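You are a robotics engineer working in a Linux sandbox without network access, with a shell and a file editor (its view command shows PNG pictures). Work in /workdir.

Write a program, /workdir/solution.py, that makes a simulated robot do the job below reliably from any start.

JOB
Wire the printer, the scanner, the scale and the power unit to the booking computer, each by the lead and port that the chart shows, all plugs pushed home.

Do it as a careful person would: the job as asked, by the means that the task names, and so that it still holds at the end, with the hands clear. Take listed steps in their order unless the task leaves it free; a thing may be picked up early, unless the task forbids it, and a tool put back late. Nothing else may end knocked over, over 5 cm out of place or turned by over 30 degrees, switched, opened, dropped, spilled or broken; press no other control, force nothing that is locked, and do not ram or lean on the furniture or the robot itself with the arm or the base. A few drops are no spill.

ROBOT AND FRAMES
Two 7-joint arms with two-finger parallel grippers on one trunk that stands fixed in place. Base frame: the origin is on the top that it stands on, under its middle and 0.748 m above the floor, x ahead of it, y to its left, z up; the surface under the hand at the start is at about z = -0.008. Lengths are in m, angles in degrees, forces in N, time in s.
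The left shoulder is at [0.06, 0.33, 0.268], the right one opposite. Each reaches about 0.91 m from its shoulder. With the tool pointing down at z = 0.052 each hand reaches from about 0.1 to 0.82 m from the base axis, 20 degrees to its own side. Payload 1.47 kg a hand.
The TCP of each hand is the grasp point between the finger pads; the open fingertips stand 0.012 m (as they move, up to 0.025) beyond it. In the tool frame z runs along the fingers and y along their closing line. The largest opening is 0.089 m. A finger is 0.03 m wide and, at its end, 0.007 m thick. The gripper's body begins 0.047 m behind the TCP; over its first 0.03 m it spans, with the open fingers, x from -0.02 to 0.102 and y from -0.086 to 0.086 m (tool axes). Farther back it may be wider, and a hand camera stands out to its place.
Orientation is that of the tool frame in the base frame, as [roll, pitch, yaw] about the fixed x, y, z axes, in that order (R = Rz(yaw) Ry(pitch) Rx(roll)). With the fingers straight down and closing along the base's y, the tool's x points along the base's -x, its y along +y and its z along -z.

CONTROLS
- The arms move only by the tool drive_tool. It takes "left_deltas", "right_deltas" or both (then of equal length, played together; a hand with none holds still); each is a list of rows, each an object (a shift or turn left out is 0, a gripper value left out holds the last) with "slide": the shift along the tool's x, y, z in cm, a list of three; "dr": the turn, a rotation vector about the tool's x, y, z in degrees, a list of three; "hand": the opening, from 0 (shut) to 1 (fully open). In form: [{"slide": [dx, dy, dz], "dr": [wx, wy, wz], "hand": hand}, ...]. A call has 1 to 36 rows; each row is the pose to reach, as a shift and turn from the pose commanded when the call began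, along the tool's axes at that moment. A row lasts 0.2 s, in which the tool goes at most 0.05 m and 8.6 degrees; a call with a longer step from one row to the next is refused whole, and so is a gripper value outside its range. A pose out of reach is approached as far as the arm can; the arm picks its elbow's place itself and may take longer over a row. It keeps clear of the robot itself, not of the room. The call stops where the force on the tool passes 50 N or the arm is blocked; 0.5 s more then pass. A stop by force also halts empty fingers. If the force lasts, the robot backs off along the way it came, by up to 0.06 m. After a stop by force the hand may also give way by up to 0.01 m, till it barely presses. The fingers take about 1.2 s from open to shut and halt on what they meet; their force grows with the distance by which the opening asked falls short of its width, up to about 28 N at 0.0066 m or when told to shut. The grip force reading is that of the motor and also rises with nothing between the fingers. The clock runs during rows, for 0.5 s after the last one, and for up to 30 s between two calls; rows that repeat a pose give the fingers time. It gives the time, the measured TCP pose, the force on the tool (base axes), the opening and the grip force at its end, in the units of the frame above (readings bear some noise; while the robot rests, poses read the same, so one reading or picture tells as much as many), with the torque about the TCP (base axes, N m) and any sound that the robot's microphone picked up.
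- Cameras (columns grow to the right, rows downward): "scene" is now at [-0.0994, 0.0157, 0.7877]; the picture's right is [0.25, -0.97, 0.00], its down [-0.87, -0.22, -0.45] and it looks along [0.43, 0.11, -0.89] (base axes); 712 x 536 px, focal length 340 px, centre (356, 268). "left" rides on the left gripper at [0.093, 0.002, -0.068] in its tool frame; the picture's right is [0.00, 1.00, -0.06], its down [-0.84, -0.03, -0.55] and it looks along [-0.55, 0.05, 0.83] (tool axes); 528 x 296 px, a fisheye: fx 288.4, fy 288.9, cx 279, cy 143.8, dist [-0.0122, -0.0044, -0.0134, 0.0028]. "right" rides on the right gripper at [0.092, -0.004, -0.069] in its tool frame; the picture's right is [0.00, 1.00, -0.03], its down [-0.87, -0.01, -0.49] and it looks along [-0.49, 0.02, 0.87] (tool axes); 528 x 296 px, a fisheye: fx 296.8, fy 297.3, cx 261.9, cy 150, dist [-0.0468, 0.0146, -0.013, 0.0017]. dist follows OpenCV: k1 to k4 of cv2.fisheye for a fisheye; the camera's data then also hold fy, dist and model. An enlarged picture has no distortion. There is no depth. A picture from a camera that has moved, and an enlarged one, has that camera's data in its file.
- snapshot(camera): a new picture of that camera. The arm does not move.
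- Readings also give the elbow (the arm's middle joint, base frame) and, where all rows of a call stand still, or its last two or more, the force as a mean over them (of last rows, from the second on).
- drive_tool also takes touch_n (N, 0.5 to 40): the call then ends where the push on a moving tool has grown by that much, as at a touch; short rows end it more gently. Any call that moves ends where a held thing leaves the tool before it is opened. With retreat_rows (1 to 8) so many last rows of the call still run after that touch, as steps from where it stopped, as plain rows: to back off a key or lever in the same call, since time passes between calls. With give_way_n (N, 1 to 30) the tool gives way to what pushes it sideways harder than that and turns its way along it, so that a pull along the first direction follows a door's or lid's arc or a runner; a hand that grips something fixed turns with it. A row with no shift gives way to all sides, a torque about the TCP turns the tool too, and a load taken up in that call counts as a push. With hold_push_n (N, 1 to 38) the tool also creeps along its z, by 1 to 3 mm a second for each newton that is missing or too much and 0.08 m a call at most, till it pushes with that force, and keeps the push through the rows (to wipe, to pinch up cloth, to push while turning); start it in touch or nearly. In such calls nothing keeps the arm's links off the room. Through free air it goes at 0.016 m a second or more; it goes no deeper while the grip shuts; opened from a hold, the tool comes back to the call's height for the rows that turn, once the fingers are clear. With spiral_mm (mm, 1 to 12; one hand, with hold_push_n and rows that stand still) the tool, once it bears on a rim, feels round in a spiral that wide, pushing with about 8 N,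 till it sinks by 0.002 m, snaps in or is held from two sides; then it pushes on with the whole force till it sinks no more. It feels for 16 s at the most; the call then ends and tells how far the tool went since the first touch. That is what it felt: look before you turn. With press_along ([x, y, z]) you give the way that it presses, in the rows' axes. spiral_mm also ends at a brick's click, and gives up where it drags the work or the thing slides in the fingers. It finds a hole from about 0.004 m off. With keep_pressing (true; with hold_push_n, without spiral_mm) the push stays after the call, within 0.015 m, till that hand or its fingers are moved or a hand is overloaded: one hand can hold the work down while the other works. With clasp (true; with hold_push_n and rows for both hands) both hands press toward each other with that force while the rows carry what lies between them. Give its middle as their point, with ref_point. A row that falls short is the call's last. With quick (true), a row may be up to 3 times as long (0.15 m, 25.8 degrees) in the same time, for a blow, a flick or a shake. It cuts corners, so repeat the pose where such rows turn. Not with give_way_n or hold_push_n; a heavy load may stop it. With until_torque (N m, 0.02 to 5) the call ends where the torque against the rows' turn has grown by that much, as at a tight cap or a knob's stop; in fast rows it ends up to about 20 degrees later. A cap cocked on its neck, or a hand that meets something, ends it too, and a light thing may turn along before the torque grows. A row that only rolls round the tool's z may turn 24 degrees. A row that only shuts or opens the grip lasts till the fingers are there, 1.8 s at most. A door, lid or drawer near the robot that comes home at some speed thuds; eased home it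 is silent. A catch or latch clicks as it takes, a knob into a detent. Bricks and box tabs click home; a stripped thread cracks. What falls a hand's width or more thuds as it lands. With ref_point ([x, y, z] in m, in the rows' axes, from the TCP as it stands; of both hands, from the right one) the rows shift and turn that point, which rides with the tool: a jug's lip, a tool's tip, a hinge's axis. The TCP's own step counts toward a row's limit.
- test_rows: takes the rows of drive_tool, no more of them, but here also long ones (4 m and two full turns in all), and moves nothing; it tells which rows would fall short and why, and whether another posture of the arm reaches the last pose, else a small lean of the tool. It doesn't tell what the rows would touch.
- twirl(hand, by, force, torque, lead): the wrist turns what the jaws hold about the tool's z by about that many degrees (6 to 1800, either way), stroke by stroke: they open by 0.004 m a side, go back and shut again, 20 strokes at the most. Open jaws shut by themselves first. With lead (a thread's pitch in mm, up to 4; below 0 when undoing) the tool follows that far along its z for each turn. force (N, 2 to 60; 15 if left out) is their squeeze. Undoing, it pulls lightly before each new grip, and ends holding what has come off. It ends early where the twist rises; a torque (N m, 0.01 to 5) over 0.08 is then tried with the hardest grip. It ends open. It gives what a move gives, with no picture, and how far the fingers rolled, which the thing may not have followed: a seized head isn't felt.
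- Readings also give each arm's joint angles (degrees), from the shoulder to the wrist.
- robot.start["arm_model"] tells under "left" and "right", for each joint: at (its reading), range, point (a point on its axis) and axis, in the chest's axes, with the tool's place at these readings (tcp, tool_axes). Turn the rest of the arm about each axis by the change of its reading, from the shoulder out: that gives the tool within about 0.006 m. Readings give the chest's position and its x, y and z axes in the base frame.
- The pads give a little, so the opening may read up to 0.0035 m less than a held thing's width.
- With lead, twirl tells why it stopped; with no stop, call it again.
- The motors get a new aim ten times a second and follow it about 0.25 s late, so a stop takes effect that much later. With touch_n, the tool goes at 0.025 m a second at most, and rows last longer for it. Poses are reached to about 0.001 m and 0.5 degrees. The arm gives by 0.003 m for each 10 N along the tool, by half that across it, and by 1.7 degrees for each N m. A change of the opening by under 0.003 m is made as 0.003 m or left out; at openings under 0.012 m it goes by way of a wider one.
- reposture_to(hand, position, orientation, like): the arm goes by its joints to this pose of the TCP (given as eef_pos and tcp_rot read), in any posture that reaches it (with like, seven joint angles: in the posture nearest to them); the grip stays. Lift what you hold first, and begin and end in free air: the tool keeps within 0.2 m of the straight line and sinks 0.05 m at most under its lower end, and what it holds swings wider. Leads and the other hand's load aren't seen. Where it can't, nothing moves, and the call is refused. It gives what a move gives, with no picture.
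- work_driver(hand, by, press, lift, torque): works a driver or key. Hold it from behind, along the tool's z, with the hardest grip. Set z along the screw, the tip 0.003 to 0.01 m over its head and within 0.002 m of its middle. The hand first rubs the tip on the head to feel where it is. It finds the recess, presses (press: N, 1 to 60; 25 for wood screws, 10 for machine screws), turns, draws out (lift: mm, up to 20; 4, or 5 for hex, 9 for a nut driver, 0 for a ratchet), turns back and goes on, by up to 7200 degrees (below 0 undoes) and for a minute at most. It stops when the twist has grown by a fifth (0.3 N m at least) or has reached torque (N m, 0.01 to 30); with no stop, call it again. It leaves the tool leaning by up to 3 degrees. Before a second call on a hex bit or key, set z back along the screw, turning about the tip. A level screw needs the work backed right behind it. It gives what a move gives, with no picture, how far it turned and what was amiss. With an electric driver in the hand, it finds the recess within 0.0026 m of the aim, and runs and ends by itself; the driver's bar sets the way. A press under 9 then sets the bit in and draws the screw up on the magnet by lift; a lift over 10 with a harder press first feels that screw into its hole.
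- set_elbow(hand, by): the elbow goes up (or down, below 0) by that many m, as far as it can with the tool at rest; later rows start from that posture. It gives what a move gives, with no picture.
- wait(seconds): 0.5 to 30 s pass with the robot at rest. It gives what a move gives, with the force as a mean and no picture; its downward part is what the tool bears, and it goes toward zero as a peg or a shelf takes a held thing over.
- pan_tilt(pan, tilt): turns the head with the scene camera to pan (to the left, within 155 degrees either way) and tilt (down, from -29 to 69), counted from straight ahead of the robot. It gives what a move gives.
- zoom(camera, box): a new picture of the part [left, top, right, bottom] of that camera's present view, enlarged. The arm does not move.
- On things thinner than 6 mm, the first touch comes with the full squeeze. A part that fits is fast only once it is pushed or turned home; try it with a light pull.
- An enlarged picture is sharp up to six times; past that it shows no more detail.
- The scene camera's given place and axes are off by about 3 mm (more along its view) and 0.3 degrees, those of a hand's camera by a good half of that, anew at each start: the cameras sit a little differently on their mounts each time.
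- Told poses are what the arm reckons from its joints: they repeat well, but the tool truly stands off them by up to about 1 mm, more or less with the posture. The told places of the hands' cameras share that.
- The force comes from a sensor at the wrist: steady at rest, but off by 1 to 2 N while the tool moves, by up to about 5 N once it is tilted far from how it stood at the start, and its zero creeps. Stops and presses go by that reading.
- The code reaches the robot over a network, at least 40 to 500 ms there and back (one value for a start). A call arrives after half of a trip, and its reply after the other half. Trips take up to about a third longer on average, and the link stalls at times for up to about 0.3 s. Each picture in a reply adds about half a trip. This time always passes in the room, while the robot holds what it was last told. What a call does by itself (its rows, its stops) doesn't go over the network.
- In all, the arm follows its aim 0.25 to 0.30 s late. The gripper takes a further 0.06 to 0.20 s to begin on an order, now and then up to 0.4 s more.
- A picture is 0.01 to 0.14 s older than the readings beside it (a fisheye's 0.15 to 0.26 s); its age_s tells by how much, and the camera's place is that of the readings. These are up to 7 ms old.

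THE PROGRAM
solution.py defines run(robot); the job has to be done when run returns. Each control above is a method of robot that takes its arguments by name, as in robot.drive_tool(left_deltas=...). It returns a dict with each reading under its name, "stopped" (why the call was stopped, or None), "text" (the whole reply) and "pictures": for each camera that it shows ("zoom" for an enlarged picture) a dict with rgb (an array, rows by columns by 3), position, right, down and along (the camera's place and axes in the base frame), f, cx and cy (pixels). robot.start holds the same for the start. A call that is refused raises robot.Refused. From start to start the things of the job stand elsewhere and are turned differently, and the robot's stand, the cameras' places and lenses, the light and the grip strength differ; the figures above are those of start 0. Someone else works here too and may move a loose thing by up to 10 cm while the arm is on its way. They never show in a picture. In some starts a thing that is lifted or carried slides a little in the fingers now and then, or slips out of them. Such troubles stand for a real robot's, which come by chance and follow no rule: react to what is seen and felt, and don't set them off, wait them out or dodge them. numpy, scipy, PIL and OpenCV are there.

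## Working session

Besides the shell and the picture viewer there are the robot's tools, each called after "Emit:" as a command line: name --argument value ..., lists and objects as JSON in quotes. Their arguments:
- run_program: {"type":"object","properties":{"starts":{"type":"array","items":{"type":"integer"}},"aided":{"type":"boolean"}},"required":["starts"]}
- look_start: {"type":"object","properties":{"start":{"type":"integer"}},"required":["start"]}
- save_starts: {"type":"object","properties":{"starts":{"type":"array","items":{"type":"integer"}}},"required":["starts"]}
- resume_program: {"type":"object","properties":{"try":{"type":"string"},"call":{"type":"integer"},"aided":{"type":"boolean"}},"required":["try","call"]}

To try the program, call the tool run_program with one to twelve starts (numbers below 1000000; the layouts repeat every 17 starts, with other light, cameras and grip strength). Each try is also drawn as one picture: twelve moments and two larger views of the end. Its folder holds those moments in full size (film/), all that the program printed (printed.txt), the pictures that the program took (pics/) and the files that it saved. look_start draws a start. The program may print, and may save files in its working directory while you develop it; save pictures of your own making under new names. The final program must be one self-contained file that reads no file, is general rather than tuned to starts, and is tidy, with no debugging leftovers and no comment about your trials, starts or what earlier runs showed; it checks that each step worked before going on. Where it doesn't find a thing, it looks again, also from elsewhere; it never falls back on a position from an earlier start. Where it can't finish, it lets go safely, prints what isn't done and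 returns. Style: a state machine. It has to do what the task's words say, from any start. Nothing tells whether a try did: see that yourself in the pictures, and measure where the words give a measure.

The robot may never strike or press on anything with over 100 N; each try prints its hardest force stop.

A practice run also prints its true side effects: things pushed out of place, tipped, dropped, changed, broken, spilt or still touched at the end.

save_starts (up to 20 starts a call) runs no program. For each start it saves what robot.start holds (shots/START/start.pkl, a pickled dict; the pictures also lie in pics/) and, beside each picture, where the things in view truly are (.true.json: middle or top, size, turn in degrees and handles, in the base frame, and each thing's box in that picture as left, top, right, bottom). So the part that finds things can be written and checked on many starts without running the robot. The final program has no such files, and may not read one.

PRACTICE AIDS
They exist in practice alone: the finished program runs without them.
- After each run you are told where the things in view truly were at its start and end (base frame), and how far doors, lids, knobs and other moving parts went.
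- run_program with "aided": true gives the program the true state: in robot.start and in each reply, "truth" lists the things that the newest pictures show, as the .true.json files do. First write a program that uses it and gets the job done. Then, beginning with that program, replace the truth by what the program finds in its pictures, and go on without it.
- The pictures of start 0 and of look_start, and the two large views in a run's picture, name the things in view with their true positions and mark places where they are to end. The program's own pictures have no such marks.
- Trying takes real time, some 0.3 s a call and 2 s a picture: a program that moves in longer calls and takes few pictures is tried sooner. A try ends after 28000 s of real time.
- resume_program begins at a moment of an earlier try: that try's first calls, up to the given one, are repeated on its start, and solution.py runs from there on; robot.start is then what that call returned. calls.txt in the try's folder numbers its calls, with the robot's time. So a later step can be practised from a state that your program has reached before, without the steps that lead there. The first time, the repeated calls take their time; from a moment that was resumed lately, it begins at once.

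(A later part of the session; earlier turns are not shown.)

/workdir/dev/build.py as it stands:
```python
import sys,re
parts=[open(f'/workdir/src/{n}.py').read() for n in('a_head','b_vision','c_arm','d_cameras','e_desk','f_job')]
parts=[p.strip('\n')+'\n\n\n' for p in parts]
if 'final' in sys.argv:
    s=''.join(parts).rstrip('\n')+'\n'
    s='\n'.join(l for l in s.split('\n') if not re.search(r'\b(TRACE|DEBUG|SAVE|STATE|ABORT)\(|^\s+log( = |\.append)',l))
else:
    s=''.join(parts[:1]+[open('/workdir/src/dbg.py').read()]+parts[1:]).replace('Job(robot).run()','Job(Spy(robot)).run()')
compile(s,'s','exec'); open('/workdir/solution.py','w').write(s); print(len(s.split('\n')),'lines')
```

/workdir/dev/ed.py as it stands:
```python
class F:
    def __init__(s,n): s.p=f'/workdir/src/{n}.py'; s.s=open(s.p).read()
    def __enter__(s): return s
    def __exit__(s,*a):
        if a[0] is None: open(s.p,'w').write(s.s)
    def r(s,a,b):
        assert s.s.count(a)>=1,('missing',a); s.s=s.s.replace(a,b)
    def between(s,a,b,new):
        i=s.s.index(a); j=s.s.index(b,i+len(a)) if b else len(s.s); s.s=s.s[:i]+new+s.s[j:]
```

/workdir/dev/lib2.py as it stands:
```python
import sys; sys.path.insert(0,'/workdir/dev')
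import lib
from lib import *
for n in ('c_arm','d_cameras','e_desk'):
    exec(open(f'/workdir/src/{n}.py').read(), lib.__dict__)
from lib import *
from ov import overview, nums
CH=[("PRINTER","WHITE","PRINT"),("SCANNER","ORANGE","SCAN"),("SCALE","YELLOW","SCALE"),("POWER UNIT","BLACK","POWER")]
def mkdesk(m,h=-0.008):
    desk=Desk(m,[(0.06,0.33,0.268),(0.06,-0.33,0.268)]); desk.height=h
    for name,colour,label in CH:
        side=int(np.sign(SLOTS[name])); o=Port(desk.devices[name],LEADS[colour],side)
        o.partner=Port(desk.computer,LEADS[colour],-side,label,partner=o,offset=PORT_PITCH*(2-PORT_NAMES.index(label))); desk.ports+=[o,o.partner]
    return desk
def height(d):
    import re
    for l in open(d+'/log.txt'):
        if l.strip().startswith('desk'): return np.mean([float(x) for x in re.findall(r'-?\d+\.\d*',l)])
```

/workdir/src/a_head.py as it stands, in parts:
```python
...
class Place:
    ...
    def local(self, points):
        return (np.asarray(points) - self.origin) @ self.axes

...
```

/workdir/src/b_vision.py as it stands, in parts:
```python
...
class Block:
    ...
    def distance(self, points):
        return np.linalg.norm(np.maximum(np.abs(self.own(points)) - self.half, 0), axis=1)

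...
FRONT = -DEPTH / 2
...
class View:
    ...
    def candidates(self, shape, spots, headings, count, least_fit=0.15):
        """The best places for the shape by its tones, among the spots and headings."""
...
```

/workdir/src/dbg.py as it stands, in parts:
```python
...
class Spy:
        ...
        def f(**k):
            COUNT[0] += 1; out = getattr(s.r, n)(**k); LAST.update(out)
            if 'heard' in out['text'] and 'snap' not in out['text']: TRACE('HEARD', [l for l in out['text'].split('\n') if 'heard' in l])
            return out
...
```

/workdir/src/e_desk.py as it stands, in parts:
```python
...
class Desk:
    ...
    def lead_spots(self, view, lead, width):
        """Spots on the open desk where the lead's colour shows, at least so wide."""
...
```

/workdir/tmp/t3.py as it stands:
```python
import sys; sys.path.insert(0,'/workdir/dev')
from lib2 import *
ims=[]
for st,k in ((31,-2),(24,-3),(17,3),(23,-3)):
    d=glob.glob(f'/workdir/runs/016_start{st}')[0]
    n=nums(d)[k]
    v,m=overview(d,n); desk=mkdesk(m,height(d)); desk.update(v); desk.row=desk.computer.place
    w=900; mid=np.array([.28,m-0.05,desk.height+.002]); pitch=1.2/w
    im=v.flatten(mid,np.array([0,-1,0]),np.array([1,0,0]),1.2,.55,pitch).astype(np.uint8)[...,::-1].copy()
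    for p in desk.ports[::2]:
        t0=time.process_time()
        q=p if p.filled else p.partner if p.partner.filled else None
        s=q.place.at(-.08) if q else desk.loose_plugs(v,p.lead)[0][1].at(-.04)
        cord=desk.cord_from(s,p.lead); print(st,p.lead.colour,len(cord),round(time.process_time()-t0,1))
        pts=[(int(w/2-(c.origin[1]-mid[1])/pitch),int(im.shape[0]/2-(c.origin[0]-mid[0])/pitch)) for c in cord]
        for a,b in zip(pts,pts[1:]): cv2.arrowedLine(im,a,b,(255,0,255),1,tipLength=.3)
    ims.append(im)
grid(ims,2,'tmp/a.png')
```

View /workdir/tmp/a.png

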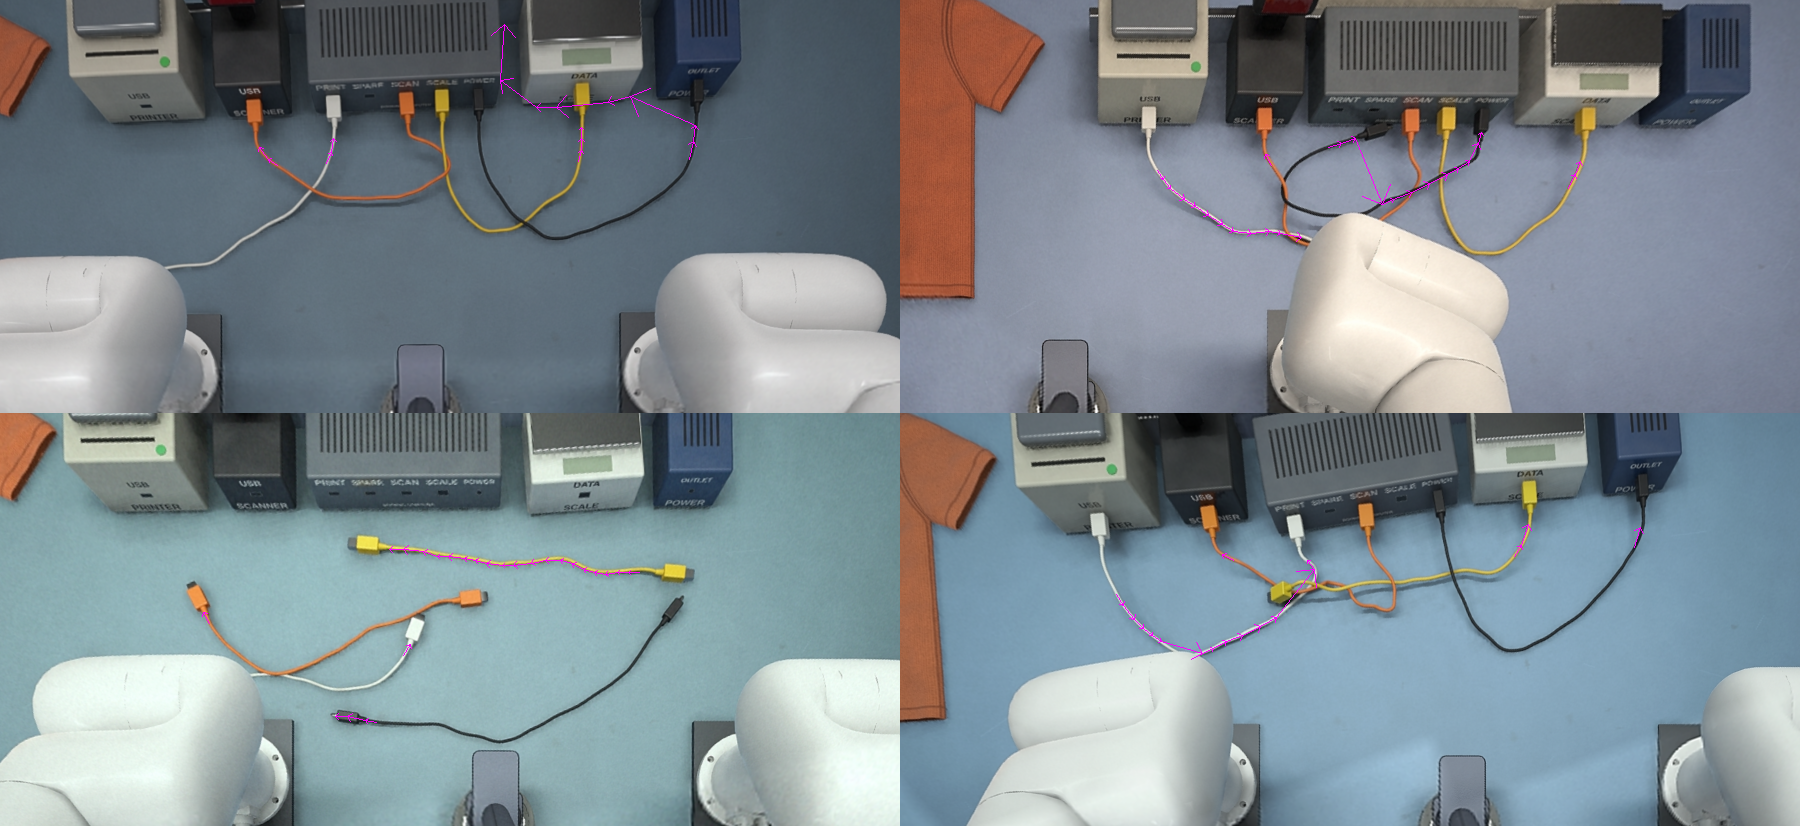

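```bash
cd /workdir && python - <<'E'
import sys; sys.path.insert(0,'dev')
from ed import F
with F('a_head') as f: f.r('from scipy.spatial.transform','from scipy.sparse.csgraph import dijkstra, minimum_spanning_tree\nfrom scipy.spatial.transform')
with F('e_desk') as f:
    f.between('        spots = self.lead_spots(self.view, lead, 0.0)','    def difficulty','''        spots = self.lead_spots(self.view, lead, 0.0)
        spots = spots[self.row.local(spots)[:, 0] < FRONT - 0.025]
        pieces = sorted(self.view.candidates(lead.cord, spots, np.arange(-90, 90, 10), 40, 0.5),
                        key=lambda piece: piece.distance(start))
        if not pieces or pieces[0].distance(start) > 0.12:
            return []
        gaps = np.array([[piece.distance(other.origin) for other in pieces] for piece in pieces])
        lengths, before = dijkstra(minimum_spanning_tree(gaps * (gaps < 0.1)), False, 0, True)
        chain = [np.nan_to_num(lengths, posinf=0.0).argmax()]
        while chain[0]:
            chain.insert(0, before[chain[0]])
        return [pieces[index] for index in chain]

''')
E
sed -i 's/w=900/w=700/' tmp/t3.py; python tmp/t3.py | sed 's/PORT [A-Z ]* False True//g' | tr '\n' ';'
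```

```text
       31 WHITE 13 0.3;31 ORANGE 17 0.3;31 YELLOW 17 0.1;31 BLACK 22 0.3;   24 WHITE 12 0.3;24 ORANGE 5 0.4;24 YELLOW 15 0.1;24 BLACK 15 1.9;17 WHITE 8 1.6;17 ORANGE 19 1.8;17 YELLOW 20 0.9;17 BLACK 28 1.8;       23 WHITE 13 0.3;23 ORANGE 14 0.3;23 YELLOW 12 0.2;23 BLACK 30 0.3;
```

View /workdir/tmp/a.png

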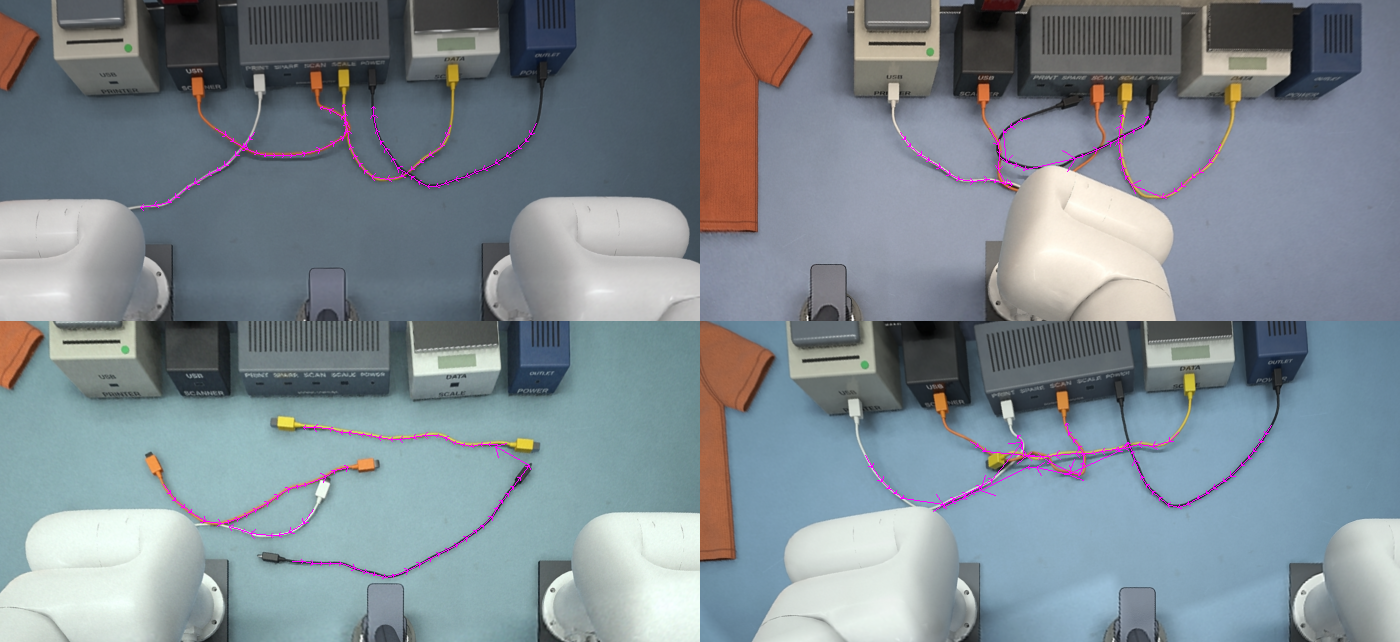

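```bash
cd /workdir && python dev/build.py && (python -m pyflakes solution.py 2>&1 | head)
```

```text
1658 lines
python3.13: No module named pyflakes
```

Emit:
run_program --starts '[17,23,24,31]' --aided true

```text
start 17: the program ran to its end; ended at 2070 s after 1404 calls; force stops 3, the hardest at 57 N; side effects: none; picture: runs/017_start17/film.png
truly, at the start (base frame, m): white lead middle [0.203, 0.299, -0.005]; white plug middle [0.209, 0.526, -0.003], turned -9.0 degrees; white plug middle [0.258, 0.104, -0.003], turned -110.0 degrees; orange lead middle [0.247, 0.226, -0.004]; orange plug middle [0.299, 0.388, -0.003], turned -63.0 degrees; orange plug middle [0.302, 0.031, -0.003], turned -173.0 degrees; yellow lead middle [0.353, -0.036, -0.005]; yellow plug middle [0.37, 0.167, -0.001], turned -5.0 degrees; yellow plug middle [0.335, -0.239, -0.001], turned 175.0 degrees; black lead middle [0.161, -0.043, -0.005]; black plug middle [0.144, 0.191, -0.002], turned -8.0 degrees; black plug middle [0.287, -0.236, -0.002], turned -128.0 degrees; wiring chart middle [0.637, 0.001, 0.124], turned -87.0 degrees; booking computer middle [0.469, 0.112, 0.024], turned -87.0 degrees; desk scale middle [0.454, -0.111, 0.027], turned -86.0 degrees; desk scanner middle [0.403, 0.295, 0.075], turned -85.0 degrees
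truly, at the end (base frame, m): white lead middle [0.25, 0.306, 0.001]; white plug middle [0.31, 0.43, -0.003], turned -93.0 degrees; white plug middle [0.404, 0.208, 0.027], turned -88.0 degrees; orange lead middle [0.292, 0.189, 0.004]; orange plug middle [0.403, 0.301, 0.028], turned -89.0 degrees; orange plug middle [0.342, 0.115, 0.001], turned -77.0 degrees; yellow lead middle [0.318, 0.0, 0.01]; yellow plug middle [0.408, 0.071, 0.027], turned -90.0 degrees; yellow plug middle [0.41, -0.111, 0.028], turned -89.0 degrees; black lead middle [0.297, -0.114, 0.008]; black plug middle [0.407, 0.025, 0.028], turned -89.0 degrees; black plug middle [0.41, -0.249, 0.028], turned -89.0 degrees
543 WHITE>PRINTER push_plug: the plug does not go into its port
677 WHITE>PRINTER push_plug: the plug does not go into its port
820 WHITE>PRINTER push_plug: the plug does not go into its port
954 WHITE>PRINTER push_plug: the plug does not go into its port
1108 ORANGE>COMPUTER aim_plug: the plug's tip does not meet the front where it should
1164 COMPUTER find_ports: a port is not where it should be
1365 ORANGE>COMPUTER aim_plug: the plug's tip does not meet the front where it should
1404 WHITE>PRINTER Not done: the WHITE lead at the PRINTER, the ORANGE lead at the COMPUTER.

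start 23: the program ran to its end; ended at 1687 s after 901 calls; force stops 0; side effects: none; picture: runs/017_start23/film.png
truly, at the start (base frame, m): white lead middle [0.21, 0.262, -0.001]; white plug middle [0.298, 0.469, 0.002], turned -5.0 degrees; white plug middle [0.194, 0.047, 0.002], turned -160.0 degrees; orange lead middle [0.33, 0.303, -0.001]; orange plug middle [0.339, 0.514, 0.002], turned -2.0 degrees; orange plug middle [0.321, 0.092, 0.002], turned 178.0 degrees; yellow lead middle [0.31, -0.024, 0.0]; yellow plug middle [0.291, 0.178, 0.003], turned 8.0 degrees; yellow plug middle [0.371, -0.213, 0.003], turned -144.0 degrees; black lead middle [0.267, 0.039, 0.0]; black plug middle [0.249, 0.285, 0.003], turned 7.0 degrees; black plug middle [0.284, -0.206, 0.003], turned -168.0 degrees; desk scanner middle [0.41, 0.331, 0.079], turned -83.0 degrees; desk scale middle [0.49, -0.083, 0.032], turned -86.0 degrees; wiring chart middle [0.647, 0.079, 0.129], turned -85.0 degrees; booking computer middle [0.466, 0.134, 0.028], turned -86.0 degrees
truly, at the end (base frame, m): white lead middle [0.285, 0.326, 0.013]; white plug middle [0.381, 0.456, 0.032], turned -86.0 degrees; white plug middle [0.399, 0.204, 0.032], turned -86.0 degrees; orange lead middle [0.322, 0.137, 0.016]; orange plug middle [0.386, 0.274, 0.032], turned -65.0 degrees; orange plug middle [0.404, 0.111, 0.031], turned -80.0 degrees; yellow lead middle [0.314, -0.016, 0.015]; yellow plug middle [0.412, 0.067, 0.033], turned -86.0 degrees; yellow plug middle [0.423, -0.089, 0.032], turned -85.0 degrees; black lead middle [0.307, -0.112, 0.012]; black plug middle [0.412, 0.021, 0.032], turned -86.0 degrees; black plug middle [0.432, -0.232, 0.032], turned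 -86.0 degrees
626 YELLOW>COMPUTER fetch_plug: the left arm was stopped: stopped in row 1 (left hand): the force on the tool changed by as much as was asked; the com
711 COMPUTER seat_device: the device's front is not there
901  All plugs are home.

start 24: the program ran to its end; ended at 2132 s after 1418 calls; force stops 7, the hardest at 62 N; side effects: none; picture: runs/017_start24/film.png
truly, at the start (base frame, m): white lead middle [0.224, -0.473, 0.002]; white plug middle [0.246, -0.249, 0.005], turned -5.0 degrees; white plug middle [0.107, -0.646, 0.005], turned 104.0 degrees; orange lead middle [0.289, -0.226, 0.003]; orange plug middle [0.302, -0.028, 0.005], turned -17.0 degrees; orange plug middle [0.328, -0.418, 0.005], turned 179.0 degrees; yellow lead middle [0.194, -0.473, 0.003]; yellow plug middle [0.282, -0.3, 0.006], turned -31.0 degrees; yellow plug middle [0.209, -0.657, 0.006], turned -147.0 degrees; black lead middle [0.354, -0.42, 0.003]; black plug middle [0.348, -0.173, 0.006], turned 1.0 degrees; black plug middle [0.36, -0.667, 0.006], turned -179.0 degrees; waybill printer middle [0.435, -0.103, 0.055], turned -86.0 degrees; desk scanner middle [0.434, -0.251, 0.082], turned -96.0 degrees; orange t-shirt middle [0.388, 0.294, 0.001], its own corners (two of the hem, then the upper outer ends) [[0.156, 0.461, 0.001], [0.155, 0.128, 0.002], [0.502, 0.041, 0.002], [0.503, 0.546, 0.002]], the middle of its top edge [0.59, 0.293, 0.001], 100% lying open
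truly, at the end (base frame, m): white lead middle [0.19, -0.224, 0.003]; white plug middle [0.316, -0.171, 0.007], turned -170.0 degrees; white plug middle [0.147, -0.423, 0.005], turned 160.0 degrees; orange lead middle [0.286, -0.329, 0.015]; orange plug middle [0.371, -0.252, 0.035], turned -91.0 degrees; orange plug middle [0.37, -0.435, 0.035], turned -91.0 degrees; yellow lead middle [0.271, -0.57, 0.017]; yellow plug middle [0.372, -0.481, 0.035], turned -90.0 degrees; yellow plug middle [0.372, -0.658, 0.035], turned -90.0 degrees; black lead middle [0.26, -0.661, 0.012]; black plug middle [0.37, -0.527, 0.035], turned -90.0 degrees; black plug middle [0.369, -0.796, 0.035], turned -90.0 degrees
540 WHITE>PRINTER push_plug: the plug does not go into its port
684 WHITE>PRINTER push_plug: the plug does not go into its port
825 WHITE>PRINTER push_plug: the plug does not go into its port
1241 WHITE>COMPUTER reel_in: a pose is out of the left arm's reach
1333 WHITE>PRINTER reel_in: neither the WHITE plug nor its cord can be got at
1410 WHITE>COMPUTER fetch_plug: the plug is not squarely in the fingers
1418 WHITE>COMPUTER Not done: the WHITE lead at the PRINTER, the WHITE lead at the COMPUTER.

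start 31: the program ran to its end; ended at 2507 s after 1494 calls; force stops 1, the hardest at 50 N; side effects: none; picture: runs/017_start31/film.png
truly, at the start (base frame, m): white lead middle [0.172, 0.155, -0.002]; white plug middle [0.188, 0.374, -0.001], turned 18.0 degrees; white plug middle [0.125, -0.057, -0.001], turned -156.0 degrees; orange lead middle [0.228, 0.104, -0.003]; orange plug middle [0.164, 0.305, -0.001], turned 18.0 degrees; orange plug middle [0.291, -0.098, -0.001], turned -162.0 degrees; yellow lead middle [0.384, -0.148, -0.003]; yellow plug middle [0.383, 0.056, 0.001], turned 0.0 degrees; yellow plug middle [0.386, -0.351, 0.001], turned -180.0 degrees; black lead middle [0.286, -0.12, -0.003]; black plug middle [0.315, 0.124, 0.0], turned 6.0 degrees; black plug middle [0.249, -0.362, 0.0], turned 162.0 degrees; desk scanner middle [0.454, 0.212, 0.077], turned -91.0 degrees; desk scale middle [0.457, -0.202, 0.029], turned -89.0 degrees; wiring chart middle [0.632, -0.059, 0.126], turned -88.0 degrees; booking computer middle [0.465, 0.02, 0.026], turned -88.0 degrees
truly, at the end (base frame, m): white lead middle [0.243, 0.241, 0.004]; white plug middle [0.383, 0.349, 0.029], turned -88.0 degrees; white plug middle [0.314, 0.105, -0.001], turned -88.0 degrees; orange lead middle [0.308, 0.075, 0.011]; orange plug middle [0.389, 0.208, 0.03], turned -87.0 degrees; orange plug middle [0.396, 0.014, 0.029], turned -83.0 degrees; yellow lead middle [0.306, -0.11, 0.012]; yellow plug middle [0.4, -0.029, 0.03], turned -90.0 degrees; yellow plug middle [0.407, -0.204, 0.03], turned -88.0 degrees; black lead middle [0.296, -0.216, 0.009]; black plug middle [0.4, -0.076, 0.029], turned -87.0 degrees; black plug middle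 [0.412, -0.353, 0.03], turned -88.0 degrees
166 PRINTER find_ports: a port is not where it should be
1084 WHITE>COMPUTER push_plug: the plug does not go into its port
1225 WHITE>COMPUTER push_plug: the plug does not go into its port
1358 WHITE>COMPUTER push_plug: the plug does not go into its port
1487 WHITE>COMPUTER push_plug: the plug does not go into its port
1494 WHITE>COMPUTER Not done: the WHITE lead at the COMPUTER.
```

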